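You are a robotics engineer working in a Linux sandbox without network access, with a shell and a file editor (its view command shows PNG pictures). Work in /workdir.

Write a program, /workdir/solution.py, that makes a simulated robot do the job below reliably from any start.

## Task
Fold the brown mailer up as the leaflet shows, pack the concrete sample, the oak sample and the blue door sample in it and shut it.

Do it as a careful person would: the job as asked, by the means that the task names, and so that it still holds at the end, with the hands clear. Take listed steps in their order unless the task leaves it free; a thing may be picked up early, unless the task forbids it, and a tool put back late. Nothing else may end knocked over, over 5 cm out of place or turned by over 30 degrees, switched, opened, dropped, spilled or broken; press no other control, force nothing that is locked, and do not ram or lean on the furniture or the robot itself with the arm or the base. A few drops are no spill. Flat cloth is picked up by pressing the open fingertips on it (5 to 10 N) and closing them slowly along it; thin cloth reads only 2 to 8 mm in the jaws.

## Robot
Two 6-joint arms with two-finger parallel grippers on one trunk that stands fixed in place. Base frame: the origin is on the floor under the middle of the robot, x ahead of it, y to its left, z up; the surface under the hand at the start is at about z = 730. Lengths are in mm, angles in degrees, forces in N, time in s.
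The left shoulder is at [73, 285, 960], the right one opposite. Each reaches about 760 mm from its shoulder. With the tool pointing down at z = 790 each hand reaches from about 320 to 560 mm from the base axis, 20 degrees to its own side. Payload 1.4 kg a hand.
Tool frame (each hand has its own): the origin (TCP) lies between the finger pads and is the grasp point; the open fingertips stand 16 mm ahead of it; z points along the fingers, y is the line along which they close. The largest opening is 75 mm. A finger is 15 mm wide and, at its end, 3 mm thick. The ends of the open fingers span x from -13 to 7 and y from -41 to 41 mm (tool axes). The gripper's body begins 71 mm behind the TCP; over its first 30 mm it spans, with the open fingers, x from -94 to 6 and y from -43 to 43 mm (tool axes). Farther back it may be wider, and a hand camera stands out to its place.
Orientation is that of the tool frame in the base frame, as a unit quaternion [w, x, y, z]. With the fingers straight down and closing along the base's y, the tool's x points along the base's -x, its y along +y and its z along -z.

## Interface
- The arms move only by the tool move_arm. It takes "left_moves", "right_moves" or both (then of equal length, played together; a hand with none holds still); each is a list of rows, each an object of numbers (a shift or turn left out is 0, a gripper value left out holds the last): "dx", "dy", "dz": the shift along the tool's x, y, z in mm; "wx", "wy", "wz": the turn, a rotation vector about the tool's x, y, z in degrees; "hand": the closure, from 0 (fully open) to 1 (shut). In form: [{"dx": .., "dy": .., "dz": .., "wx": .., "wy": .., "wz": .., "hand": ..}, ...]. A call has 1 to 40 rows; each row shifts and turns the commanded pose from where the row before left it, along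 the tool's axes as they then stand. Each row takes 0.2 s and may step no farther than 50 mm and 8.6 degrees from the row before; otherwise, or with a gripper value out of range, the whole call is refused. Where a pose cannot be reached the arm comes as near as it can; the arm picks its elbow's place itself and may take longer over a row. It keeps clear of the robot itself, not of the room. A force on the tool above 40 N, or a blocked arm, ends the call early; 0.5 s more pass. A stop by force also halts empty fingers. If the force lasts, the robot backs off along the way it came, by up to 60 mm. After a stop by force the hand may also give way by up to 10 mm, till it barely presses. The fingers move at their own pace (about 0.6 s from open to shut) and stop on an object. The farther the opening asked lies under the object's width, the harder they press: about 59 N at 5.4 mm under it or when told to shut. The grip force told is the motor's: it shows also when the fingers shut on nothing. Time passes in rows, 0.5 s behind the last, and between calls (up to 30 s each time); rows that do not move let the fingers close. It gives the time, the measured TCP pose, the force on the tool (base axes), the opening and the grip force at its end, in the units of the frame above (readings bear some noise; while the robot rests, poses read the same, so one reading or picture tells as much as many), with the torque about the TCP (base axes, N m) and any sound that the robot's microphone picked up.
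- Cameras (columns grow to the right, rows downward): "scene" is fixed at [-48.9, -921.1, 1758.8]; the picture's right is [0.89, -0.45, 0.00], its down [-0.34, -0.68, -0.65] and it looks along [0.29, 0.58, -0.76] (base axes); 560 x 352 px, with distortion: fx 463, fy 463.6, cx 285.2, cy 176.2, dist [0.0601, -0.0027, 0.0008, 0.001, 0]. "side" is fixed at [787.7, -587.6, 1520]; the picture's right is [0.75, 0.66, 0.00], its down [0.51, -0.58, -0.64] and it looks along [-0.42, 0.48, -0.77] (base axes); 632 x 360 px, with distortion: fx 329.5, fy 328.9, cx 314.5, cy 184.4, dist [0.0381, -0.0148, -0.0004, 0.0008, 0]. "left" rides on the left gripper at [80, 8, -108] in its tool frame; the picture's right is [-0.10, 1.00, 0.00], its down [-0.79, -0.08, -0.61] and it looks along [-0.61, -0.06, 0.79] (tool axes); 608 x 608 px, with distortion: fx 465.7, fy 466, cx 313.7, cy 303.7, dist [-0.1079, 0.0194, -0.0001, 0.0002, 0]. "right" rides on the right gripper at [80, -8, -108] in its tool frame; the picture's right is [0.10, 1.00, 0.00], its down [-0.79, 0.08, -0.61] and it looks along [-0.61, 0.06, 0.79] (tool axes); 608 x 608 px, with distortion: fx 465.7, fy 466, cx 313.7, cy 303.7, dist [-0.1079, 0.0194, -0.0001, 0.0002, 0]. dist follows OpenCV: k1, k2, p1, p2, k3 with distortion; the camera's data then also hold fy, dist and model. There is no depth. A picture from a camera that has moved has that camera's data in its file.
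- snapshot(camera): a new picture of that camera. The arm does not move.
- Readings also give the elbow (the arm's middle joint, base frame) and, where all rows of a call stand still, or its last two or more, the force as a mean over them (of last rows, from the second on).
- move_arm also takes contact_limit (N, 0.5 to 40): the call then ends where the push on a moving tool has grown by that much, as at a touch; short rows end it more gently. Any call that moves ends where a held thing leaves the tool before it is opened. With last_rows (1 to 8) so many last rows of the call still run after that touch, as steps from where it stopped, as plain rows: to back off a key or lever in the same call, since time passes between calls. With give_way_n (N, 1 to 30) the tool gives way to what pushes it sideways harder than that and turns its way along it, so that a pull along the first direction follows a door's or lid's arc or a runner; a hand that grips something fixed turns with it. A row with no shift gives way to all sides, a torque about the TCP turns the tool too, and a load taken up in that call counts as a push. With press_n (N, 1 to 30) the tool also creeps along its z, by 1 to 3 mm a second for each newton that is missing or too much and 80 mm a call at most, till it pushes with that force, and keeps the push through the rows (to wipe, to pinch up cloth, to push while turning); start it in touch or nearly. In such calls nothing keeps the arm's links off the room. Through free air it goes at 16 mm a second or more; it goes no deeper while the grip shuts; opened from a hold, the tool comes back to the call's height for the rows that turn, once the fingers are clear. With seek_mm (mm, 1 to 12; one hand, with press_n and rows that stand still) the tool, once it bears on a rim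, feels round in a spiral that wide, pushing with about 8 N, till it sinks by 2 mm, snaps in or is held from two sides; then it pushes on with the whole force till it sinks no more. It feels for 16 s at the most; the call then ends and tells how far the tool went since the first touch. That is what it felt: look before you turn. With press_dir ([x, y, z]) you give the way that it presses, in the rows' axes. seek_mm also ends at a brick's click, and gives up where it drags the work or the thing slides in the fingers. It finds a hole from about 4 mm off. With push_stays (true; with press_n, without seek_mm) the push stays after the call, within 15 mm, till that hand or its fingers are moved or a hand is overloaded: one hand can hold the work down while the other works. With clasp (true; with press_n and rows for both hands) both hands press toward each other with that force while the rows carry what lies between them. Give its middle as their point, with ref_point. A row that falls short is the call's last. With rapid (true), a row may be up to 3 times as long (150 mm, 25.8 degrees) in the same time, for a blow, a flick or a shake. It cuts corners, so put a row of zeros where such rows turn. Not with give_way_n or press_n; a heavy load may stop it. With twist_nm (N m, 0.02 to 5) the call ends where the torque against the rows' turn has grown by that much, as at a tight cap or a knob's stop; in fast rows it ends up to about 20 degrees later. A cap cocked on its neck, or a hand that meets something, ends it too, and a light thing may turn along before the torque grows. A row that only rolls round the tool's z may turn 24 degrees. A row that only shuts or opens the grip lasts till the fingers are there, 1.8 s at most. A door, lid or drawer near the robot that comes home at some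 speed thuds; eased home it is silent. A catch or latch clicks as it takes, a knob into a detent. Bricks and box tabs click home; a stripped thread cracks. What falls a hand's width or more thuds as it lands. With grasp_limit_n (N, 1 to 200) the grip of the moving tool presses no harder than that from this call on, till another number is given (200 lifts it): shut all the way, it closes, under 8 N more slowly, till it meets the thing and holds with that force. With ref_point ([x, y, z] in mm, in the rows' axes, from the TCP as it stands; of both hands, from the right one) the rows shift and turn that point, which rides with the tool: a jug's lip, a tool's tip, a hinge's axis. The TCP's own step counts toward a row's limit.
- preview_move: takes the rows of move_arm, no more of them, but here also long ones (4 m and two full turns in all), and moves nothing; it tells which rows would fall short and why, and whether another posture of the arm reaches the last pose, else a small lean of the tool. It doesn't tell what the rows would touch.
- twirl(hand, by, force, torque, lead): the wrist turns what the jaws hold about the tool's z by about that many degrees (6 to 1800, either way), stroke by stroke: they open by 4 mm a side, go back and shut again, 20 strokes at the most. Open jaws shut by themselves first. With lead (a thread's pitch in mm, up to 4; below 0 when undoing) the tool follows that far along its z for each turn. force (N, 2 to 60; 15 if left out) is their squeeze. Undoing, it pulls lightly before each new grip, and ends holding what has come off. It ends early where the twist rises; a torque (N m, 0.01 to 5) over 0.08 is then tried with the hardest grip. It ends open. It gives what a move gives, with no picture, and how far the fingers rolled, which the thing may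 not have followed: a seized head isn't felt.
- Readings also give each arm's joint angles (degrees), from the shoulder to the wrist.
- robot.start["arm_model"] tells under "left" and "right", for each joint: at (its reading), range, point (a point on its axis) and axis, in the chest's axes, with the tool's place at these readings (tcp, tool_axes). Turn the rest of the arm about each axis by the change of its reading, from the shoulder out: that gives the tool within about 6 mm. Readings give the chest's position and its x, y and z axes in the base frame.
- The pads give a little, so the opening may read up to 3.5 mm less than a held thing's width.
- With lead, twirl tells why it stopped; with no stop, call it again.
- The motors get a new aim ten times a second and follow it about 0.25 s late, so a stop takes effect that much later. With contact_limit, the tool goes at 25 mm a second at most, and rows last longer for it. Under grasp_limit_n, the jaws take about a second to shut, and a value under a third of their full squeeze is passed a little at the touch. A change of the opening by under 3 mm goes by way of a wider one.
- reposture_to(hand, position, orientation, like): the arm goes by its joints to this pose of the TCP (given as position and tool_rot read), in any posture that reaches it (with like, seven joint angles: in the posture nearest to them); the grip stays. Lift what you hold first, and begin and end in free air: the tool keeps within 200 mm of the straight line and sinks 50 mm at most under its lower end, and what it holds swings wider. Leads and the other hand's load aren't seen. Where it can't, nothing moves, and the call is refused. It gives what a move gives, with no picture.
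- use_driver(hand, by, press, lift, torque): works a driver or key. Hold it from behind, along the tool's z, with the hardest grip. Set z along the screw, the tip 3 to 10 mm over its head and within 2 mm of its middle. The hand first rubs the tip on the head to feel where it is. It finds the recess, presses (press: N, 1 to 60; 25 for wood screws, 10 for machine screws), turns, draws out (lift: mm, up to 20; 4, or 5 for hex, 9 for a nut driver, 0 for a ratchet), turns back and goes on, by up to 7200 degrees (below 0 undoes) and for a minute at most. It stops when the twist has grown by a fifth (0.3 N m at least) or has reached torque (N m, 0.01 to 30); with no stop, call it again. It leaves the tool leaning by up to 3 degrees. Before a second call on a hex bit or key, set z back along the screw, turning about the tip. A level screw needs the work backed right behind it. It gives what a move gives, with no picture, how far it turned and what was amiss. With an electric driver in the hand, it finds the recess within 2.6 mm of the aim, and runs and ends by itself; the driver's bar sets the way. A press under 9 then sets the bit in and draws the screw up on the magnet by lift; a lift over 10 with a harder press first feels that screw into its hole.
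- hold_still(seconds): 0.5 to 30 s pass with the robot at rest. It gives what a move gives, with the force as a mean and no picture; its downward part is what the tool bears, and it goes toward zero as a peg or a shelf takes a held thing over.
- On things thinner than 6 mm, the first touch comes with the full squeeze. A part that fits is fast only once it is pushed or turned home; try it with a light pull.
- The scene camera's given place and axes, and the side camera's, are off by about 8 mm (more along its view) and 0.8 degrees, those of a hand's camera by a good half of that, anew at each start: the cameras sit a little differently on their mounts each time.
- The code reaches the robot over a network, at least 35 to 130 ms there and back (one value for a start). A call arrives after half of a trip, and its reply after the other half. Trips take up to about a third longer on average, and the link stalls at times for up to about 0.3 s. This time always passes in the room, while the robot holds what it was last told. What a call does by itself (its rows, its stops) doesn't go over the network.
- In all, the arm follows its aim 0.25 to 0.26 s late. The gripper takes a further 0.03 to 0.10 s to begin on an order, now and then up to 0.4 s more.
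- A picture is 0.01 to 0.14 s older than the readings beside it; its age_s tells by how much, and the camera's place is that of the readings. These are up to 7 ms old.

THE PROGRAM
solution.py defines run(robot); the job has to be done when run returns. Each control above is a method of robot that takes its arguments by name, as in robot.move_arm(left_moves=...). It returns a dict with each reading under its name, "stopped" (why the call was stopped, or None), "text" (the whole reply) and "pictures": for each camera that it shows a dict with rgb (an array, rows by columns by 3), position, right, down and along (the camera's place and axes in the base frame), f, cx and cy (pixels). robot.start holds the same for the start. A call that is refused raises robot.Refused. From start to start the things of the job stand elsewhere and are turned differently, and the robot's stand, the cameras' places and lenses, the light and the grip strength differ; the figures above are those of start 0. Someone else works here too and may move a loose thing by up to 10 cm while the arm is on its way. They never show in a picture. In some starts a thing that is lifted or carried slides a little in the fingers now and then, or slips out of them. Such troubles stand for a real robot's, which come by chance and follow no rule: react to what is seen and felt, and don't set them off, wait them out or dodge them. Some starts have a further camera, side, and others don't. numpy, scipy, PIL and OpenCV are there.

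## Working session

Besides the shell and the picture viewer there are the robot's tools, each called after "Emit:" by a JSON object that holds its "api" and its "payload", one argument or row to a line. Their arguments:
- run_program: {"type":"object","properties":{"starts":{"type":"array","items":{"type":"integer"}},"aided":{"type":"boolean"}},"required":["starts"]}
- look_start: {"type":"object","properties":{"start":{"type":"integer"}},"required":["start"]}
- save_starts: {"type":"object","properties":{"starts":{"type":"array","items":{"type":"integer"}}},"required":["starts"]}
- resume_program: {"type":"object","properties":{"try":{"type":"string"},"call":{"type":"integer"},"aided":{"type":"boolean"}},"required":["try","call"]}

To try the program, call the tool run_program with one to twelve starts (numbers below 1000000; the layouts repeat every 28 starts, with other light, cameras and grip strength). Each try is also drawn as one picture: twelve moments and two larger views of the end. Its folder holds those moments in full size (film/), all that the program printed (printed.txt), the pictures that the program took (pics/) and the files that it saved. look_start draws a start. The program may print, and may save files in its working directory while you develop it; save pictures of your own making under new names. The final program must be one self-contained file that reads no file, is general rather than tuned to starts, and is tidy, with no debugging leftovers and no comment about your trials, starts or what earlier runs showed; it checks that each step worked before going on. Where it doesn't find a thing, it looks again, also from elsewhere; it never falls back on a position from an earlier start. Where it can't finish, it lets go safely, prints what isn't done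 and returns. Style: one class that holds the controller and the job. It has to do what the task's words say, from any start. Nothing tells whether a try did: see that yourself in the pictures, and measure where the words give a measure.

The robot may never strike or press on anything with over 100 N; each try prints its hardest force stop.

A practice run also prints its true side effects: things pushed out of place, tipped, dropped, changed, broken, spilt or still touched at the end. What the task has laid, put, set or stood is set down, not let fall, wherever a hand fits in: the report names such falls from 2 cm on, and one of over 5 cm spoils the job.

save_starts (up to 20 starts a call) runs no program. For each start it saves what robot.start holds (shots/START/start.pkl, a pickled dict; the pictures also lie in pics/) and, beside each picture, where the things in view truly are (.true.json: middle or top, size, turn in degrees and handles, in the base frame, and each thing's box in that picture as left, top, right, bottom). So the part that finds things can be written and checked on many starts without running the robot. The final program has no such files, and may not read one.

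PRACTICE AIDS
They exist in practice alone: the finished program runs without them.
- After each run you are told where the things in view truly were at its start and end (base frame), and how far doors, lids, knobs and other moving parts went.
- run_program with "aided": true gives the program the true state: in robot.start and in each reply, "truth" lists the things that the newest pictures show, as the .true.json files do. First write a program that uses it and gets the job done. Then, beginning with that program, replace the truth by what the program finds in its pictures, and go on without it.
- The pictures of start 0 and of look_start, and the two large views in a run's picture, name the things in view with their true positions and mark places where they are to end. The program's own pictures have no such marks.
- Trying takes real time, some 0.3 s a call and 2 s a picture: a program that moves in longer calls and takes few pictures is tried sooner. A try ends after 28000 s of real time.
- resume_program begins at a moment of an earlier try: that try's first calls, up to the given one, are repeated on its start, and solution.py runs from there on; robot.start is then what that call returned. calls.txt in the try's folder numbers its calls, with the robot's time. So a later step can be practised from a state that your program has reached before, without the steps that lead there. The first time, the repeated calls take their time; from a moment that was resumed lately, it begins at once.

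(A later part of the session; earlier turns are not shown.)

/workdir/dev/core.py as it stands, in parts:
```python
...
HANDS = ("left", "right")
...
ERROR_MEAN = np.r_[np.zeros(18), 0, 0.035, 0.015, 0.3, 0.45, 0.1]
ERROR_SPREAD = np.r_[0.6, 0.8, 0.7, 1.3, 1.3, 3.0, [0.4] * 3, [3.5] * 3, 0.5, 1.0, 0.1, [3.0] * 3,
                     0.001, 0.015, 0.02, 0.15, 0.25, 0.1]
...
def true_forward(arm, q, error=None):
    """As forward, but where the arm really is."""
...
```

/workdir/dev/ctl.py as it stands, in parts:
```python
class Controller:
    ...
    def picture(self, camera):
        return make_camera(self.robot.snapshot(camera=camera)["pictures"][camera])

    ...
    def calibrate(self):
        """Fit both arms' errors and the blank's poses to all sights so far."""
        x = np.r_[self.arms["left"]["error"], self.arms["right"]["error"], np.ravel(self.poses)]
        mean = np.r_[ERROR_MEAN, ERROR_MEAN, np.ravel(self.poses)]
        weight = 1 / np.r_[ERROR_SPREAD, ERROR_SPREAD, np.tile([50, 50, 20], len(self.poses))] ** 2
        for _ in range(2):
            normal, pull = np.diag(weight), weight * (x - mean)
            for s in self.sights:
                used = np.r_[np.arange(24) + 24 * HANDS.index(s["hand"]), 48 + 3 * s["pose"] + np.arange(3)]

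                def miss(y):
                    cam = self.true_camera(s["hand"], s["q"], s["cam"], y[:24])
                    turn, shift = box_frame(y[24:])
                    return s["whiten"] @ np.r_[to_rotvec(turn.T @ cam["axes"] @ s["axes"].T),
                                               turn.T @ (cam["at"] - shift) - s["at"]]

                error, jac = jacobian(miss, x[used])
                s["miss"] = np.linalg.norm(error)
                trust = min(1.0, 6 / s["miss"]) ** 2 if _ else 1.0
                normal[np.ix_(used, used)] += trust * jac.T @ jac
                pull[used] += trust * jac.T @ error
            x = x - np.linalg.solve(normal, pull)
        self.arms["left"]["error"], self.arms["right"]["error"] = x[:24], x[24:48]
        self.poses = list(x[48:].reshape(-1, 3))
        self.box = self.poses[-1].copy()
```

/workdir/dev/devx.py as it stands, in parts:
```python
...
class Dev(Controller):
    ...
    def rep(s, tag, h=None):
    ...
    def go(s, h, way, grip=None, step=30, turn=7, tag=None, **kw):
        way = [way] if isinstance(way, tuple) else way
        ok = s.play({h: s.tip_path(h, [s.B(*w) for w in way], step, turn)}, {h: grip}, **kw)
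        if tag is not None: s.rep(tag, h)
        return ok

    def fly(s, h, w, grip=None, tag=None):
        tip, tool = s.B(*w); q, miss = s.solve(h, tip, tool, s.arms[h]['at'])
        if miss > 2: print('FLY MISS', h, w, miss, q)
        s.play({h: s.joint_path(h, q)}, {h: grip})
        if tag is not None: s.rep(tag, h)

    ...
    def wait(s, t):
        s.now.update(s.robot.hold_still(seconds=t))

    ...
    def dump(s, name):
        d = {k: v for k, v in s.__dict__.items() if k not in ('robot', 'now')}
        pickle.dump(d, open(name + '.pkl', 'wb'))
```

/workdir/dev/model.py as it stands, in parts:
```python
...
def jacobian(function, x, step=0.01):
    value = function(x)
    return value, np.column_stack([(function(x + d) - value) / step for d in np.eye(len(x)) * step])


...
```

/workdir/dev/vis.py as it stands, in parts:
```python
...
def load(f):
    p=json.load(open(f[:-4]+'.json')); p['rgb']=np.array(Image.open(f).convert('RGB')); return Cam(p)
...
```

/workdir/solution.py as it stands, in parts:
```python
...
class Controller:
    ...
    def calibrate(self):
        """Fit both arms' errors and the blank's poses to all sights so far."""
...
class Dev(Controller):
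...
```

View /tmp/a.png

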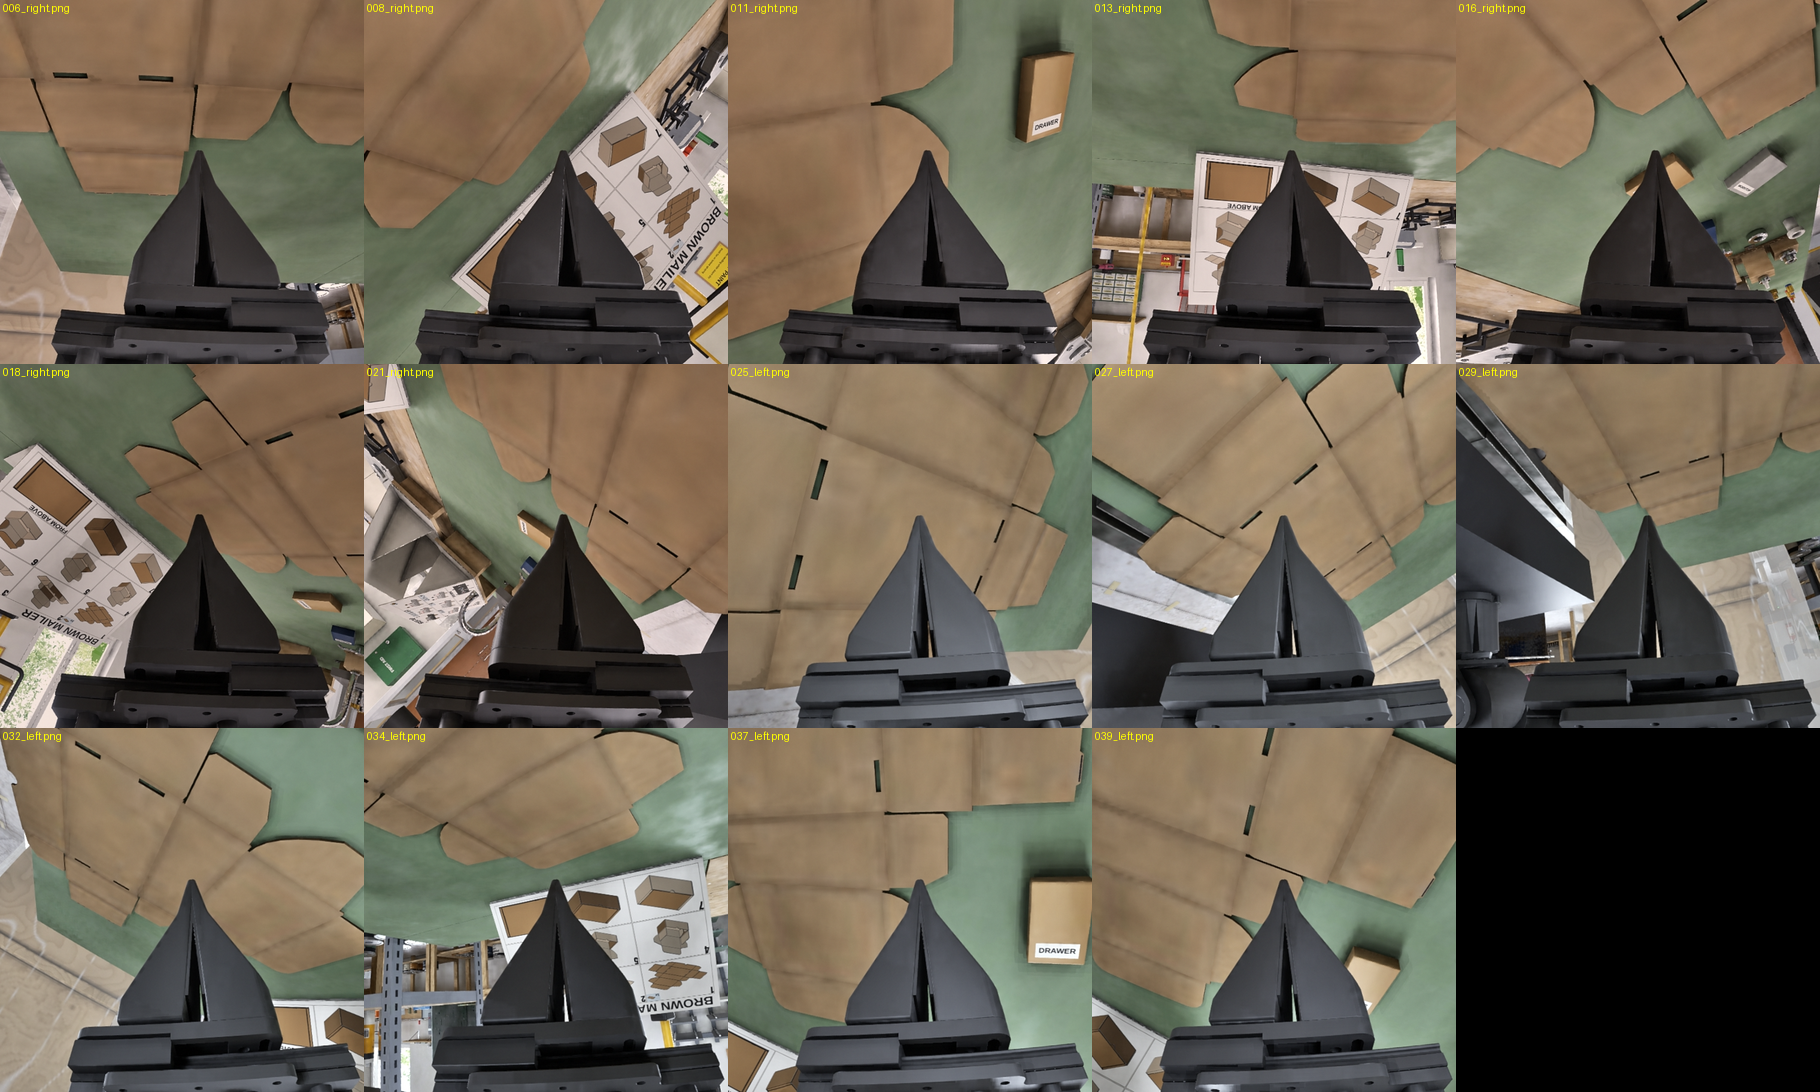

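```bash
cd /workdir; cat > dev/o1.py <<'E'
import sys; sys.path.insert(0,'/workdir')
from solution import *
np.set_printoptions(precision=2)
st=pickle.load(open('runs/005_start1/cal.pkl','rb'))
for drop in ([7],[7,8],list(range(7)),list(range(7,14))):
    d=Dev.__new__(Dev); d.__dict__.update(pickle.loads(pickle.dumps(st)))
    d.sights=[s for i,s in enumerate(d.sights) if i not in drop]
    d.calibrate(); d.calibrate(); print(drop,d.box,[round(float(x['miss']),1) for x in d.sights]); print(d.arms['left']['error']); print(d.arms['right']['error'])
E
python3 dev/o1.py
```

```text
[7] [ 311.29 -239.24    7.59] [1.1, 2.2, 2.9, 1.6, 2.0, 1.8, 1.9, 1.4, 2.0, 1.8, 2.3, 1.6, 1.3]
[-0.13 -0.09 -0.2  -0.4   1.79  2.22 -0.43  0.08  0.05  0.47 -3.18  0.8  -0.02 -0.59  0.    3.42 -1.49 -3.42  0.    0.03  0.02  0.44  0.56  0.1 ]
[ 1.31 -0.29  0.14 -3.73  1.54 -3.91  0.39 -0.13  0.05  1.75 -5.15 -0.76  0.11 -0.39  0.04 -3.42  1.49  2.24  0.    0.04  0.01  0.2   0.67  0.11]
[7, 8] [ 311.16 -239.42    7.65] [1.1, 2.2, 2.9, 1.6, 2.0, 1.8, 1.9, 1.6, 1.5, 2.1, 1.6, 0.7]
[-0.11 -0.13 -0.02 -0.49  1.7   2.35 -0.52  0.16  0.05  0.26 -3.43  1.2  -0.08 -0.73  0.    3.5  -1.11 -3.88  0.    0.03  0.02  0.41  0.49  0.1 ]
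[ 1.36 -0.29  0.14 -3.73  1.54 -3.92  0.38 -0.13  0.05  1.75 -5.15 -0.75  0.11 -0.39  0.04 -3.5   1.11  2.26  0.    0.04  0.01  0.2   0.67  0.11]
[0, 1, 2, 3, 4, 5, 6] [ 305.69 -235.83    7.16] [29.0, 18.1, 10.4, 8.7, 9.6, 9.9, 8.9]
[-0.   -0.73  0.29 -0.38  2.59  1.71 -0.1  -0.03  0.07  0.87 -3.44 -1.09  0.02  0.36  0.    0.   -0.   -3.58  0.    0.02  0.02  0.31  0.49  0.1 ]
[0.   0.   0.   0.   0.   0.   0.   0.   0.   0.   0.   0.   0.   0.   0.   0.   0.   0.   0.   0.04 0.01 0.3  0.45 0.1 ]
[7, 8, 9, 10, 11, 12, 13] [ 316.16 -246.77    6.21] [1.1, 2.2, 2.8, 1.6, 2.0, 1.8, 2.0]
[0.   0.   0.   0.   0.   0.   0.   0.   0.   0.   0.   0.   0.   0.   0.   0.   0.   0.   0.   0.04 0.01 0.3  0.45 0.1 ]
[ 0.   -0.31  0.11 -3.7   1.56 -3.87  0.39 -0.12  0.05  1.65 -5.21 -0.95  0.1  -0.37  0.   -0.    0.    1.94  0.    0.04  0.01  0.2   0.65  0.11]
```

```bash
cd /workdir/dev; python3 - <<'E'
s=open('core.py').read()
s=s.replace("0.5, 1.0, 0.1, [3.0] * 3,","0.5, 1.0, 0.1, [15.0] * 3,").replace("ERROR_SPREAD = np.r_[0.6, 0.8, 0.7, 1.3, 1.3, 3.0,","ERROR_SPREAD = np.r_[0.6, 0.8, 0.7, 2.0, 2.0, 3.0,")
open('core.py','w').write(s)
s=open('ctl.py').read()
s=s.replace("""            for s in self.sights:
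""","""            for i, hand in enumerate(HANDS):
                arm, used = self.arms[hand], np.arange(24) + 24 * i
                error, jac = jacobian(lambda e: (true_forward(arm, arm["at"], e)[0] - arm["tcp"]) / 4.0, x[used])
                normal[np.ix_(used, used)] += jac.T @ jac
                pull[used] += jac.T @ error
            for s in self.sights:
""")
open('ctl.py','w').write(s)
s=open('devx.py').read()
s+='''

def resume(robot):
    import base64, zlib
    d = Dev.__new__(Dev); d.__dict__.update(pickle.loads(zlib.decompress(base64.b64decode(STATE)))); d.robot = robot; d.now = dict(robot.start)
    return d
'''
s=s.replace("        pickle.dump(d, open(name + '.pkl', 'wb'))","        pickle.dump(d, open(name + '.pkl', 'wb')); print('DUMP', name, s.now['time'])")
open('devx.py','w').write(s)
E
cat > build.py <<'E'
import sys,base64,zlib,os
os.chdir('/workdir/dev')
src=''.join(open(f).read() for f in ['core.py','model.py','ctl.py','devx.py',sys.argv[1]])
if len(sys.argv)>2: src+='\nSTATE=%r\n'%base64.b64encode(zlib.compress(open(sys.argv[2],'rb').read())).decode()
compile(src,'s','exec'); open('/workdir/solution.py','w').write(src)
E
cat > e4.py <<'E'


def run(robot):
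    d = resume(robot); d.sights.pop(7); d.calibrate(); d.calibrate(); print(d.box); print(d.arms['left']['error']); print(d.arms['right']['error'])
    Z = [0.2, -0.5, -0.85]; X = [-0.3, 1, 0]
    d.fly('left', ([10, 50, 80], Z, X)); d.go('left', [([10, 50, 10], Z, X), ([10, 50, -8], Z, X)], step=10, tag='hold')
    a = np.radians(45); Z = [0, np.sin(a), -np.cos(a)]; X = [-1, 0, 0]
    d.fly('right', ([92, -175, 60], Z, X))
    d.go('right', ([92, -168, 6], Z, X), tag='above'); d.picture('right'); d.picture('scene')
    for z in (2, 0, -2): d.go('right', ([92, -168, z], Z, X), tag='down')
    for y in (-160, -157, -154, -151): d.go('right', ([92, y, -1], Z, X), step=3, tag='in')
    d.picture('right')
    for ang in (5, 10, 20, 30, 45, 60):
        r = 52; t = np.radians(ang)
        d.go('right', ([92, -100 - r * np.cos(t), r * np.sin(t)], Z, X), step=3, tag='arc %d' % ang)
    d.picture('right'); d.picture('scene')
    d.go('right', ([92, -160, 60], Z, X), step=10, tag='off'); d.wait(5); d.rep('wait', 'right')
    d.picture('right'); d.dump('s')
E
python3 build.py e4.py ../runs/005_start1/cal.pkl; tail -2 ../runs/005_start1/calls.txt
```

```text
32 49.0 s snapshot
33 52.5 s move_arm
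```

Emit:
{"api": "resume_program", "payload": {
  "try": "005_start1",
  "call": 33,
  "aided": true
}}

```text
start 1: the program ran to its end; ended at 86 s after 25 calls; force stops 0; side effects: sample mailer is still touched; picture: runs/006_start1/film.png
truly, at the start (base frame, mm): brown mailer middle [300.0, -241.0, 731.0], turned -83.0 degrees; concrete sample middle [301.0, 103.0, 738.0], turned 117.0 degrees; brown mailer inside top [304.0, -241.0, 733.0], turned -83.0 degrees; oak sample middle [421.0, 29.0, 738.0], turned 101.0 degrees; blue door sample middle [414.0, 224.0, 738.0], turned 171.0 degrees; brown mailer left inner wall middle [274.0, -24.0, 731.0], turned to 0.0 degrees (shut 90.0, open 0.0); brown mailer left wall top middle [278.0, -63.0, 731.0], turned to 0.0 degrees (shut 90.0, open 0.0); brown mailer left outer wall middle [283.0, -102.0, 731.0], turned to 0.0 degrees (shut 90.0, open 0.0); brown mailer back wall middle [398.0, -229.0, 731.0], turned to 0.0 degrees (shut 90.0, open 0.0); brown mailer left back ear middle [381.0, -103.0, 731.0], turned to 0.0 degrees (shut 90.0, open 0.0); brown mailer front wall middle [203.0, -253.0, 731.0], turned to -0.0 degrees (shut 90.0, open 0.0); brown mailer right outer wall middle [318.0, -380.0, 731.0], turned to 0.0 degrees (shut 90.0, open 0.0); brown mailer right back ear middle [412.0, -356.0, 731.0], turned to 0.0 degrees (shut 90.0, open 0.0); brown mailer right front ear middle [220.0, -380.0, 731.0], turned to 0.0 degrees (shut 90.0, open 0.0); brown mailer left lid wing middle [479.0, -99.0, 731.0], turned to 0.0 degrees (shut 90.0, open 0.0); brown mailer left front ear middle [189.0, -126.0, 731.0], turned to 0.0 degrees (shut 90.0, open 0.0)
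truly, at the end (base frame, mm): brown mailer middle [303.0, -246.0, 731.0], turned -83.0 degrees; concrete sample middle [301.0, 103.0, 738.0], turned 117.0 degrees; brown mailer inside top [307.0, -245.0, 733.0], turned -83.0 degrees; oak sample middle [421.0, 29.0, 738.0], turned 101.0 degrees; blue door sample middle [414.0, 224.0, 738.0], turned 171.0 degrees; brown mailer right back ear middle [415.0, -361.0, 732.0], turned to 0.0 degrees (shut 90.0, open 0.0); brown mailer left outer wall middle [286.0, -107.0, 731.0], turned to 0.0 degrees (shut 90.0, open 0.0); brown mailer right wall top middle [325.0, -424.0, 732.0], turned to 0.0 degrees (shut 90.0, open 0.0); brown mailer back wall middle [400.0, -234.0, 731.0], turned to 0.0 degrees (shut 90.0, open 0.0); brown mailer right outer wall middle [320.0, -385.0, 732.0], turned to 0.0 degrees (shut 90.0, open 0.0); brown mailer left back ear middle [383.0, -107.0, 732.0], turned to 0.0 degrees (shut 90.0, open 0.0); brown mailer front wall middle [206.0, -258.0, 732.0], turned to 0.0 degrees (shut 90.0, open 0.0); brown mailer left wall top middle [281.0, -67.0, 732.0], turned to -0.0 degrees (shut 90.0, open 0.0); brown mailer right inner wall middle [330.0, -463.0, 732.0], turned to 0.0 degrees (shut 90.0, open 0.0); brown mailer left front ear middle [191.0, -131.0, 732.0], turned to 0.0 degrees (shut 90.0, open 0.0); brown mailer right lid wing middle [511.0, -340.0, 732.0], turned to 0.0 degrees (shut 90.0, open 0.0)
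truly, parts that move: brown mailer left inner wall turns from 90 (shut) to 0 (open) degrees: 0 at the start, 0 to 0 on the way, -0 at the end; brown mailer left wall top turns from 90 (shut) to 0 (open) degrees: 0 at the start, 0 to 0 on the way, -0 at the end; brown mailer left outer wall turns from 90 (shut) to 0 (open) degrees: 0 at the start, 0 to 0 on the way, 0 at the end; brown mailer back wall turns from 90 (shut) to 0 (open) degrees: 0 at the start, 0 to 0 on the way, 0 at the end; brown mailer left back ear turns from 90 (shut) to 0 (open) degrees: 0 at the start, 0 to 0 on the way, 0 at the end; brown mailer front wall turns from 90 (shut) to 0 (open) degrees: -0 at the start, -0 to -0 on the way, 0 at the end; brown mailer right outer wall turns from 90 (shut) to 0 (open) degrees: 0 at the start, 0 to 0 on the way, 0 at the end; brown mailer right back ear turns from 90 (shut) to 0 (open) degrees: 0 at the start, 0 to 0 on the way, 0 at the end
[ 301.  -240.9    6.9]
[ 0.5 -0.3 -0.1 -0.2  1.8  2.2 -0.4  0.1  0.   0.5 -3.2  0.5 -0.1 -0.6 -0.  -0.5 -1.  -4.7  0.   0.   0.   0.4  0.6  0.1]
[  0.7  -0.3   0.3  -3.9   1.6  -3.9   0.4  -0.1   0.1   1.8  -5.1  -0.6   0.1  -0.3   0.  -14.3   2.9   3.1   0.    0.    0.    0.2   0.7   0.1]
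hold t60 l [10.2 46.5  3.3] e [ 0.2 -3.5 11.3] F [-1.5  4.5 16.9] w 0.0  [ 1.  -4.1  0.1] 731.0 0 
FLY MISS right ([92, -175, 60], [0, np.float64(0.7071067811865475), np.float64(-0.7071067811865476)], [-1, 0, 0]) 10.354313723984998 [-29.   66.   55.6  86.5  52.9 -37.8]
MISS right [ 413. -397.  736.] 3.0 [-28.  76.  49.  86.  53. -39.]
above t63 r [  91.1 -167.8    6.8] e [-0.5 -0.4  1.2] F [-4.2  3.   0.9] w 0.0  [ 2.  -4.1  0.1] 731.0 0 
down t65 r [  91.2 -168.     3.1] e [-0.5 -0.5  1.4] F [-1.6  1.3  1.8] w 0.0  [ 2.  -4.1  0.1] 731.0 0 
down t66 r [  90.8 -168.2    2.6] e [-0.9 -0.7  2.9] F [-2.1  1.3  3.5] w 0.0  [ 2.  -4.1  0.1] 731.0 0 
down t66 r [  90.8 -168.1    2.6] e [-0.9 -0.5  4.9] F [ 0.2 -0.   4.1] w 0.0  [ 2.  -5.1  0.1] 731.0 0 
in t68 r [  91.3 -162.8    2.5] e [-0.6 -2.9  3.5] F [-1.6 -2.3  4.1] w 0.0  [ 2.  -5.1  0.1] 731.0 0 
in t68 r [  90.9 -161.2    2.5] e [-1.1 -4.2  3.5] F [ 1.9 -6.3  5.4] w 0.0  [ 2.  -5.1  0.1] 731.0 0 
in t69 r [  91.1 -160.7    2.9] e [-0.9 -6.7  3.9] F [ 2.5 -9.9  7.4] w 0.0  [ 2.  -5.1  0.1] 731.0 0 
in t70 r [  90.7 -160.1    2.1] e [-1.3 -9.1  3.1] F [ 0.4 -9.7  9.5] w 0.0  [ 2.  -5.1  0.1] 731.0 0 
arc 5 t71 r [  90.9 -160.2    2.9] e [-1.1 -8.4 -1.6] F [  2.3 -10.6   5.1] w 0.0  [ 2.  -5.1  0.1] 731.0 0 
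arc 10 t72 r [  91.3 -160.7    3.4] e [-0.7 -9.5 -5.6] F [ 2.1 -7.1  0.4] w 0.0  [ 2.  -5.1  0.1] 731.0 0 
arc 20 t74 r [  90.7 -151.1   15.4] e [-1.3 -2.3 -2.4] F [ 0.3 -1.5 -1.1] w 0.0  [ 2.  -5.1  0.1] 731.0 0 
arc 30 t75 r [  90.7 -145.8   24.3] e [-1.3 -0.7 -1.7] F [ 1.6 -0.6 -1.3] w 0.0  [ 2.  -5.1  0.1] 731.0 0 
arc 45 t76 r [  90.5 -136.5   35.8] e [-1.5  0.2 -0.9] F [-1.5  0.8 -0.8] w 0.0  [ 2.  -5.1  0.1] 731.0 0 
arc 60 t78 r [  90.2 -126.7   44.6] e [-1.8 -0.7 -0.5] F [ 2.2 -2.7 -0.9] w 0.0  [ 2.  -5.1  0.1] 731.0 0 
MISS right [ 411. -380.  786.] 4.1 [-27.  66.  57.  86.  52. -37.]
MISS right [ 412. -389.  790.] 6.7 [-28.  66.  57.  86.  52. -37.]
off t80 r [  92.1 -159.3   58.9] e [ 0.7 -0.5  0.1] F [-2.4  2.1  0.1] w 0.0  [ 2.  -5.1  0.1] 731.0 0 
wait t86 r [  91.4 -158.9   59. ] e [ 0.  -0.2  0.2] F [ 3.4 -2.8 -1.7] w 0.0  [ 2.  -5.1  0.1] 731.0 0 
DUMP s 85.5
```

```bash
cd /workdir; ls; ls dev; ls runs; ls runs/006_start1 runs/006_start1/pics; cat dev/core.py
```

```text
dev
pics
runs
shots
solution.py
start0
t1.py
t2.py
base.py
build.py
cal1.py
cal2.py
cal3.py
core.py
ctl.py
devx.py
e1.py
e2.py
e3.py
e4.py
flat.py
kin.py
model.py
mont.py
o1.py
vis.py
003_start0
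004_start3
004_start4
005_start1
006_start1
runs/006_start1:
calls.txt
film
film.png
pics
printed.txt
s.pkl
solution.py

runs/006_start1/pics:
048_right.json
048_right.png
049_scene.json
049_scene.png
058_right.json
058_right.png
066_right.json
066_right.png
067_scene.json
067_scene.png
071_right.json
071_right.png
import numpy as np
import cv2
from scipy.ndimage import gaussian_filter, map_coordinates
from scipy.spatial.transform import Rotation

HANDS = ("left", "right")
JOINTS = [0, 1, 3, 4, 5, 6]
TABLE = 730.0
CARD = 3.0
TIP = np.array([0.0, 0.0, 16.0])
EX, EY, EZ = np.eye(3)


def unit(v):
    v = np.asarray(v, float)
    return v / np.linalg.norm(v)


def rot(axis, degrees):
    x, y, z = axis
    k = np.array([[0, -z, y], [z, 0, -x], [-y, x, 0]])
    a = np.radians(degrees)
    return np.eye(3) + np.sin(a) * k + (1 - np.cos(a)) * (k @ k)


def from_rotvec(v):
    angle = np.linalg.norm(v)
    return rot(np.asarray(v) / angle, angle) if angle > 1e-12 else np.eye(3)


def to_rotvec(m):
    v = np.array([m[2, 1] - m[1, 2], m[0, 2] - m[2, 0], m[1, 0] - m[0, 1]]) / 2
    s, c = np.linalg.norm(v), (np.trace(m) - 1) / 2
    if c < -0.9:
        return np.degrees(Rotation.from_matrix(m).as_rotvec())
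    return np.degrees(v * (np.arctan2(s, c) / s if s > 1e-12 else 1.0))


def from_quat(q):
    return Rotation.from_quat([q[1], q[2], q[3], q[0]]).as_matrix()


def nearest_rotation(m):
    u, _, v = np.linalg.svd(m)
    return u @ v


def tool_axes(z, x):
    """The tool orientation whose fingers point along z, with the camera's side toward x."""
    z = unit(z)
    x = unit(np.asarray(x, float) - z * np.dot(x, z))
    return np.column_stack([x, np.cross(z, x), z])


def cross(a, b):
    return np.stack([a[..., 1] * b[..., 2] - a[..., 2] * b[..., 1],
                     a[..., 2] * b[..., 0] - a[..., 0] * b[..., 2],
                     a[..., 0] * b[..., 1] - a[..., 1] * b[..., 0]], -1)


# Errors of an arm: joint zeros (6), camera turn and shift (3, 3), base turn and shift (3, 3),
# joint give per N m of weight (6).
ERROR_MEAN = np.r_[np.zeros(18), 0, 0.035, 0.015, 0.3, 0.45, 0.1]
ERROR_SPREAD = np.r_[0.6, 0.8, 0.7, 2.0, 2.0, 3.0, [0.4] * 3, [3.5] * 3, 0.5, 1.0, 0.1, [15.0] * 3,
                     0.001, 0.015, 0.02, 0.15, 0.25, 0.1]
PLAY = np.array([0, 0, 0, 0.11, 0.1, 0.05])
LINK_KG = np.array([1.3, 0.9, 0.45, 0.4, 0.65])


def make_arm(model, chest):
    axes = np.array(model["axis"])[JOINTS]
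    return dict(at=np.array(model["at"])[JOINTS], range=np.array(model["range"])[JOINTS],
                point=np.array(model["point"])[JOINTS] + chest,
                axis=axes / np.linalg.norm(axes, axis=1)[:, None],
                tcp=np.array(model["tcp"]) + chest,
                tool=nearest_rotation(np.array(model["tool_axes"]).T), error=ERROR_MEAN.copy())


def forward(arm, q):
    """TCP, tool axes, joint points and joint axes as the motors would read them."""
    turn, shift = np.eye(3), np.zeros(3)
    points, axes = np.empty((6, 3)), np.empty((6, 3))
    for k in range(6):
        points[k], axes[k] = turn @ arm["point"][k] + shift, turn @ arm["axis"][k]
        turn = turn @ rot(arm["axis"][k], q[k] - arm["at"][k])
        shift = points[k] - turn @ arm["point"][k]
    return turn @ arm["tcp"] + shift, turn @ arm["tool"], points, axes


def weight_torque(tcp, tool, points, axes):
    centres = np.vstack([(points[1:4] + points[2:5]) / 2, points[5], tcp + tool @ [-40, 0, -95]])
    torque = np.zeros(6)
    for k, (kg, centre) in enumerate(zip(LINK_KG, centres)):
        arm, axis = centre - points[:k + 2], axes[:k + 2]
        torque[:k + 2] -= 9.81e-3 * kg * (axis[:, 0] * arm[:, 1] - axis[:, 1] * arm[:, 0])
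    return torque


def true_forward(arm, q, error=None):
    """As forward, but where the arm really is."""
    e = arm["error"] if error is None else error
    torque = weight_torque(*forward(arm, q))
    tcp, tool, points, axes = forward(arm, q + e[:6] + e[18:24] * torque + PLAY * np.tanh(torque / 0.03))
    turn = from_rotvec(e[12:15])
    shift = arm["point"][0] + e[15:18] - turn @ arm["point"][0]
    return turn @ tcp + shift, turn @ tool, points @ turn.T + shift, axes @ turn.T


def inverse(arm, tcp, tool, seed, model=true_forward, steps=40):
    """Joint readings that bring the tool to a pose, and what is left over in mm."""
    q = np.array(seed, float)
    low, high = arm["range"][:, 0] + 1.5, arm["range"][:, 1] - 1.5
    for _ in range(steps):
        at, axes_now, points, axes = model(arm, q)
        miss = np.r_[tcp - at, 120 * np.radians(to_rotvec(tool @ axes_now.T))]
        if np.linalg.norm(miss) < 0.05:
            break
        jac = np.vstack([cross(axes, at - points).T, 120 * axes.T])
        pull = jac.T @ miss
        jac[:, ((q <= low) & (pull < 0)) | ((q >= high) & (pull > 0))] = 0
        step = np.degrees(np.linalg.solve(jac.T @ jac + 30 * np.eye(6), jac.T @ miss))
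        if np.abs(step).max() < 0.002:
            break
        q = np.clip(q + step * min(1, 25 / np.abs(step).max()), low, high)
    return q, np.linalg.norm(miss)


def make_camera(picture):
    return dict(rgb=picture.get("rgb"), at=np.array(picture["position"], float),
                axes=nearest_rotation(np.column_stack([picture["right"], picture["down"], picture["along"]])),
                f=np.array([picture["f"], picture.get("fy", picture["f"])]),
                c=np.array([picture["cx"], picture["cy"]]),
                dist=np.array(picture.get("dist", np.zeros(5)), float))


def project(cam, points):
    local = (np.asarray(points, float) - cam["at"]) @ cam["axes"]
    depth = np.maximum(local[..., 2], 1e-3)
    x, y = local[..., 0] / depth, local[..., 1] / depth
    k1, k2, p1, p2, k3 = cam["dist"]
    r2 = np.minimum(x * x + y * y, 1.8)
    gain = 1 + r2 * (k1 + r2 * (k2 + r2 * k3))
    return np.stack([x * gain + 2 * p1 * x * y + p2 * (r2 + 2 * x * x),
                     y * gain + p1 * (r2 + 2 * y * y) + 2 * p2 * x * y], -1) * cam["f"] + cam["c"]


def rays(cam, pixels):
    k = np.array([[cam["f"][0], 0, cam["c"][0]], [0, cam["f"][1], cam["c"][1]], [0, 0, 1]])
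    flat = cv2.undistortPoints(np.asarray(pixels, float).reshape(-1, 1, 2), k, cam["dist"]).reshape(-1, 2)
    return np.c_[flat, np.ones(len(flat))] @ cam["axes"].T


def on_level(cam, pixels, z):
    ray = rays(cam, pixels)
    return cam["at"] + ray * ((z - cam["at"][2]) / ray[:, 2])[:, None]


def moved(cam, x, about=None):
    turn = from_rotvec(x[:3])
    about = cam["at"] if about is None else about
    return dict(cam, axes=turn @ cam["axes"], at=about + turn @ (cam["at"] - about) + x[3:6])
```

```bash
cd /workdir; cat dev/model.py; cat dev/ctl.py
```

```text
# The blank, in its own frame: x from the floor's middle toward the lid, y to the left, z up from the table.
# Each panel: parent, a point on its crease, the crease's axis, and its outline while flat.
HINGE_Z = CARD / 2


def blank_panels():
    def both(half):
        return half + [(x, -y) for x, y in reversed(half)]

    panels = {
        "floor": (None, (0, 0), None, both([(-61.5, 103.4), (61.5, 103.4)])),
        "front": ("floor", (-61.5, 0), EY, both([(-123.3, 1), (-126.5, 7.8), (-134.2, 11), (-134.2, 100),
                                                 (-61.5, 100)])),
        "back": ("floor", (61.5, 0), -EY, both([(61.5, 100), (134.3, 100)])),
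        "lid": ("back", (134.3, 0), -EY, both([(134.3, 92.5), (254, 92.5)])),
        "tuck": ("lid", (254, 0), -EY, both([(254, 87.2), (296, 87.2), (308, 84), (316.5, 75.5), (319.7, 64)])),
    }
    ear = [(64.5, 100), (64.5, 152.4), (68.2, 156.4), (116.8, 156.4), (129.8, 131.9), (131.8, 100)]
    for side, s in (("left", 1), ("right", -1)):
        for name, parent, y, outline in (
                ("front ear", "front", 100, [(-x, y) for x, y in reversed(ear)]),
                ("back ear", "back", 100, ear),
                ("outer", "floor", 103.4, [(-62.6, 103.4), (-62.6, 176.2), (62.6, 176.2), (62.6, 103.4)]),
                ("top", side + " outer", 176.3, [(-58.6, 176.3), (-58.4, 183.3), (58.4, 183.3), (58.6, 176.3)]),
                ("inner", side + " top", 183.3, [(-58.4, 183.3), (-55.7, 252.9), (55.7, 252.9), (58.4, 183.3)]),
                ("wing", "lid", 92.5, [(136.5, 92.5), (137, 100.4), (148.8, 122.9), (165, 139.9), (186.5, 155.4),
                                       (224.3, 155.4), (246, 92.5)])):
            panels[side + " " + name] = (parent, (0, s * y), s * EX, [(x, s * y) for x, y in outline][::s])
    return {name: dict(parent=parent, point=np.array([*point, HINGE_Z]), axis=axis, outline=np.array(outline, float))
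            for name, (parent, point, axis, outline) in panels.items()}


PANELS = blank_panels()


def panel_frames(angles):
    """Turn and shift of each panel, in the blank's frame, for these crease angles."""
    frames = {}
    for name, panel in PANELS.items():
        if panel["parent"] is None:
            frames[name] = np.eye(3), np.zeros(3)
        else:
            turn, shift = frames[panel["parent"]]
            fold = turn @ rot(panel["axis"], angles.get(name, 0.0))
            frames[name] = fold, turn @ panel["point"] + shift - fold @ panel["point"]
    return frames


def box_frame(pose):
    return rot(EZ, pose[2]), np.array([pose[0], pose[1], TABLE])


def flat_rim():
    """Points on the flat blank's outline, with their outward normals."""
    points, normals = [], []
    for panel in PANELS.values():
        outline = panel["outline"]
        for a, b in zip(outline, np.roll(outline, -1, 0)):
            length = np.linalg.norm(b - a)
            if length < 9:
                continue
            along = (b - a) / length
            normal = np.array([-along[1], along[0]])
            for point in a + along * np.linspace(2.5, length - 2.5, max(int(length / 4), 1))[:, None]:
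                beyond = tuple(point + 5 * normal)
                covered = any(cv2.pointPolygonTest(p["outline"].astype(np.float32), beyond, True) > -1.5
                              for p in PANELS.values())
                if not covered and not (abs(point[1]) > 250 and 18 < abs(point[0]) < 47):
                    points.append([*point, CARD])
                    normals.append([*normal, 0])
    return np.array(points), np.array(normals)


def brownness(rgb):
    f = rgb.astype(np.float32)
    return (f[..., 0] - f[..., 1]) / (f[..., 0] + f[..., 1] + 30)


def find_edges(cam, points, tangents, outward, reach):
    """Where the picture passes from card to mat near each point: pixel, normal and whether it was found."""
    if "brown" not in cam:
        cam["brown"] = gaussian_filter(brownness(cam["rgb"]), 0.7)
        cam["red"] = gaussian_filter(cam["rgb"][..., 0].astype(np.float32) - 0.75 * cam["rgb"][..., 1], 0.6)
    pixel = project(cam, points)
    along = project(cam, points + tangents) - pixel
    normal = np.c_[-along[:, 1], along[:, 0]]
    normal /= np.maximum(np.linalg.norm(normal, axis=1), 1e-9)[:, None]
    normal *= np.where(((project(cam, points + outward) - pixel) * normal).sum(1) < 0, -1, 1)[:, None]
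    offsets = np.arange(-reach - 4, reach + 4.01, 0.5)
    line = pixel[:, None] + normal[:, None] * offsets[None, :, None]
    brown, red = (map_coordinates(cam[k], [line[..., 1], line[..., 0]], order=1, cval=np.nan)
                  for k in ("brown", "red"))
    drop = red[:, 6:-10] - red[:, 10:-6]
    drop = np.where((brown[:, :-16] > 0.04) & (brown[:, 16:] < 0) & np.isfinite(drop), drop, 0)
    offsets = offsets[8:-8]
    best = np.argmax(drop * np.exp(-0.5 * (offsets / reach) ** 2), 1)
    rows = np.arange(len(best))
    found = (drop[rows, best] > 5) & (best > 0) & (best < len(offsets) - 1)
    best = np.clip(best, 1, len(offsets) - 2)
    before, peak, after = drop[rows, best - 1], drop[rows, best], drop[rows, best + 1]
    fine = np.clip(0.5 * (before - after) / np.minimum(before - 2 * peak + after, -1e-6), -0.5, 0.5)
    return pixel + normal * (offsets[best] + 0.5 * fine)[:, None], normal, found


def jacobian(function, x, step=0.01):
    value = function(x)
    return value, np.column_stack([(function(x + d) - value) / step for d in np.eye(len(x)) * step])


def place_camera(cam, pose, reaches, spread=(4.0, 20.0)):
    """Fit a camera's place to the flat blank lying at a pose. Gives the camera, its information and the match."""
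    turn, shift = box_frame(pose)
    points, normals = RIM[0] @ turn.T + shift, RIM[1] @ turn.T
    tangents = cross(normals, EZ)
    find_edges(cam, points[:1], tangents[:1], normals[:1], 1)
    x = np.zeros(6)
    for reach in reaches:
        target, normal, found = find_edges(moved(cam, x), points, tangents, normals, reach)
        if found.sum() < 20:
            return cam, None, 0
        scale = max(reach / 5, 0.5)
        prior = np.diag(np.repeat(1 / np.array(spread) ** 2, 3)) * 4 * scale ** 2

        def miss(x):
            return ((project(moved(cam, x), points[found]) - target[found]) * normal[found]).sum(1)

        for _ in range(4):
            error, jac = jacobian(miss, x)
            weight = 1 / (1 + (error / scale) ** 2)
            information = jac.T @ (jac * weight[:, None])
            x = x - np.linalg.solve(information + prior, jac.T @ (weight * error) + prior @ x)
    return moved(cam, x), information, int((np.abs(miss(x)) < 1).sum())


RIM = flat_rim()


class Controller:
    def __init__(self, robot):
        self.robot = robot
        self.now = dict(robot.start)
        chest = np.array(robot.start["chest position"])
        self.arms = {h: make_arm(robot.start["arm_model"][h], chest) for h in HANDS}
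        self.command = {h: self.read_pose(h) for h in HANDS}
        self.aim = {h: self.joints(h) for h in HANDS}
        self.sights = []
        self.poses = []
        self.box = None

    # ---- readings
    def joints(self, hand):
        return np.array(self.now[hand + "_joint angles"])[JOINTS]

    def read_pose(self, hand):
        return np.array(self.now[hand + "_position"], float), from_quat(self.now[hand + "_tool_rot"])

    def correction(self, hand, q, error=None):
        read, read_axes = forward(self.arms[hand], q)[:2]
        true, true_axes = true_forward(self.arms[hand], q, error)[:2]
        turn = true_axes @ read_axes.T
        return turn, true - turn @ read, read_axes

    def true_pose(self, hand):
        turn, shift, _ = self.correction(hand, self.joints(hand))
        tcp, tool = self.read_pose(hand)
        return turn @ tcp + shift, turn @ tool

    def true_camera(self, hand, q, cam, error=None):
        e = self.arms[hand]["error"] if error is None else error
        turn, shift, tool = self.correction(hand, q, e)
        return dict(cam, at=turn @ (cam["at"] + tool @ e[9:12]) + shift,
                    axes=turn @ from_rotvec(tool @ e[6:9]) @ cam["axes"])

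    def picture(self, camera):
        return make_camera(self.robot.snapshot(camera=camera)["pictures"][camera])

    # ---- motion
    def play(self, paths, grips=None, **options):
        """Send one row for each joint posture in the paths."""
        count = max(len(path) for path in paths.values())
        for first in range(0, count, 40):
            rows = {}
            for hand, path in paths.items():
                rows[hand] = []
                for i in range(first, min(first + 40, count)):
                    self.aim[hand] = path[min(i, len(path) - 1)]
                    tcp, tool = forward(self.arms[hand], self.aim[hand])[:2]
                    last, last_tool = self.command[hand]
                    step = np.r_[last_tool.T @ (tcp - last), to_rotvec(last_tool.T @ tool)]
                    row = dict(zip(("dx", "dy", "dz", "wx", "wy", "wz"), map(float, step)))
                    if grips and grips.get(hand) is not None:
                        grip = np.atleast_1d(grips[hand])
                        row["hand"] = float(grip[min(i, len(grip) - 1)])
                    rows[hand].append(row)
                    self.command[hand] = tcp, tool
            reply = self.robot.move_arm(**{h + "_moves": r for h, r in rows.items()}, **options)
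            self.now.update(reply)
            if reply["stopped"]:
                for hand in paths:
                    self.command[hand] = self.read_pose(hand)
                    self.aim[hand] = self.joints(hand)
                return False
        return True

    def joint_path(self, hand, goal, start=None, step=40.0, turn=7.5):
        arm = self.arms[hand]
        start = self.aim[hand] if start is None else start
        poses = [forward(arm, start + (goal - start) * u)[:2] for u in np.linspace(0, 1, 9)]
        need = max(max(np.linalg.norm(a[0] - b[0]) / step, np.linalg.norm(to_rotvec(a[1].T @ b[1])) / turn)
                   for a, b in zip(poses, poses[1:]))
        return [start + (goal - start) * u for u in np.linspace(0, 1, int(8 * need) + 2)[1:]]

    def solve(self, hand, tip, tool, seed=None):
        return inverse(self.arms[hand], tip - tool @ TIP, tool, self.aim[hand] if seed is None else seed)

    def tip_path(self, hand, way, step=30.0, turn=7.0):
        """Joint postures that carry the fingertips straight through these poses."""
        q = self.aim[hand]
        tcp, tool = true_forward(self.arms[hand], q)[:2]
        tip, path = tcp + tool @ TIP, []
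        for next_tip, next_tool in way:
            spin = to_rotvec(tool.T @ next_tool)
            count = int(max(np.linalg.norm(next_tip - tip) / step, np.linalg.norm(spin) / turn) * 0.999) + 1
            for u in np.arange(1, count + 1) / count:
                goal, miss = self.solve(hand, tip + (next_tip - tip) * u, tool @ from_rotvec(spin * u), q)
                if miss > 3:
                    print("MISS", hand, np.round(tip + (next_tip - tip) * u), round(miss, 1), np.round(goal))
                path += self.joint_path(hand, goal, q, 48.0, 8.3)
                q = goal
            tip, tool = next_tip, next_tool
        return path

    def synchronise(self, hand):
        """Make the commanded pose known exactly."""
        tcp, tool = forward(self.arms[hand], self.aim[hand])[:2]
        x, y, z, w = Rotation.from_matrix(tool).as_quat()
        self.now.update(self.robot.reposture_to(hand=hand, position=[float(v) for v in tcp],
                                                orientation=[float(w), float(x), float(y), float(z)],
                                                like=[float(v) for v in np.insert(self.aim[hand], 2, 0)]))
        self.command[hand] = tcp, tool

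    # ---- calibration
    def sight(self, hand, reaches):
        cam, q = self.picture(hand), self.joints(hand)
        seen, information, match = place_camera(self.true_camera(hand, q, cam), self.box, reaches)
        if match < 40:
            return False
        turn, shift = box_frame(self.box)
        both = np.kron(np.eye(2), turn)
        tcp, _, points, axes = forward(self.arms[hand], q)
        jitter = 0.06 * np.vstack([axes.T, np.radians(cross(axes, cam["at"] - points)).T])
        noise = 0.8 * np.linalg.inv(information + 1e-4 * np.eye(6)) + jitter @ jitter.T
        self.sights.append(dict(hand=hand, q=q, cam=dict(at=cam["at"], axes=cam["axes"]), pose=len(self.poses) - 1,
                                at=turn.T @ (seen["at"] - shift), axes=turn.T @ seen["axes"], match=match,
                                whiten=np.linalg.inv(np.linalg.cholesky(both.T @ noise @ both))))
        return True

    def calibrate(self):
        """Fit both arms' errors and the blank's poses to all sights so far."""
        x = np.r_[self.arms["left"]["error"], self.arms["right"]["error"], np.ravel(self.poses)]
        mean = np.r_[ERROR_MEAN, ERROR_MEAN, np.ravel(self.poses)]
        weight = 1 / np.r_[ERROR_SPREAD, ERROR_SPREAD, np.tile([50, 50, 20], len(self.poses))] ** 2
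        for _ in range(2):
            normal, pull = np.diag(weight), weight * (x - mean)
            for i, hand in enumerate(HANDS):
                arm, used = self.arms[hand], np.arange(24) + 24 * i
                error, jac = jacobian(lambda e: (true_forward(arm, arm["at"], e)[0] - arm["tcp"]) / 4.0, x[used])
                normal[np.ix_(used, used)] += jac.T @ jac
                pull[used] += jac.T @ error
            for s in self.sights:
                used = np.r_[np.arange(24) + 24 * HANDS.index(s["hand"]), 48 + 3 * s["pose"] + np.arange(3)]

                def miss(y):
                    cam = self.true_camera(s["hand"], s["q"], s["cam"], y[:24])
                    turn, shift = box_frame(y[24:])
                    return s["whiten"] @ np.r_[to_rotvec(turn.T @ cam["axes"] @ s["axes"].T),
                                               turn.T @ (cam["at"] - shift) - s["at"]]

                error, jac = jacobian(miss, x[used])
                s["miss"] = np.linalg.norm(error)
                trust = min(1.0, 6 / s["miss"]) ** 2 if _ else 1.0
                normal[np.ix_(used, used)] += trust * jac.T @ jac
                pull[used] += trust * jac.T @ error
            x = x - np.linalg.solve(normal, pull)
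        self.arms["left"]["error"], self.arms["right"]["error"] = x[:24], x[24:48]
        self.poses = list(x[48:].reshape(-1, 3))
        self.box = self.poses[-1].copy()
```

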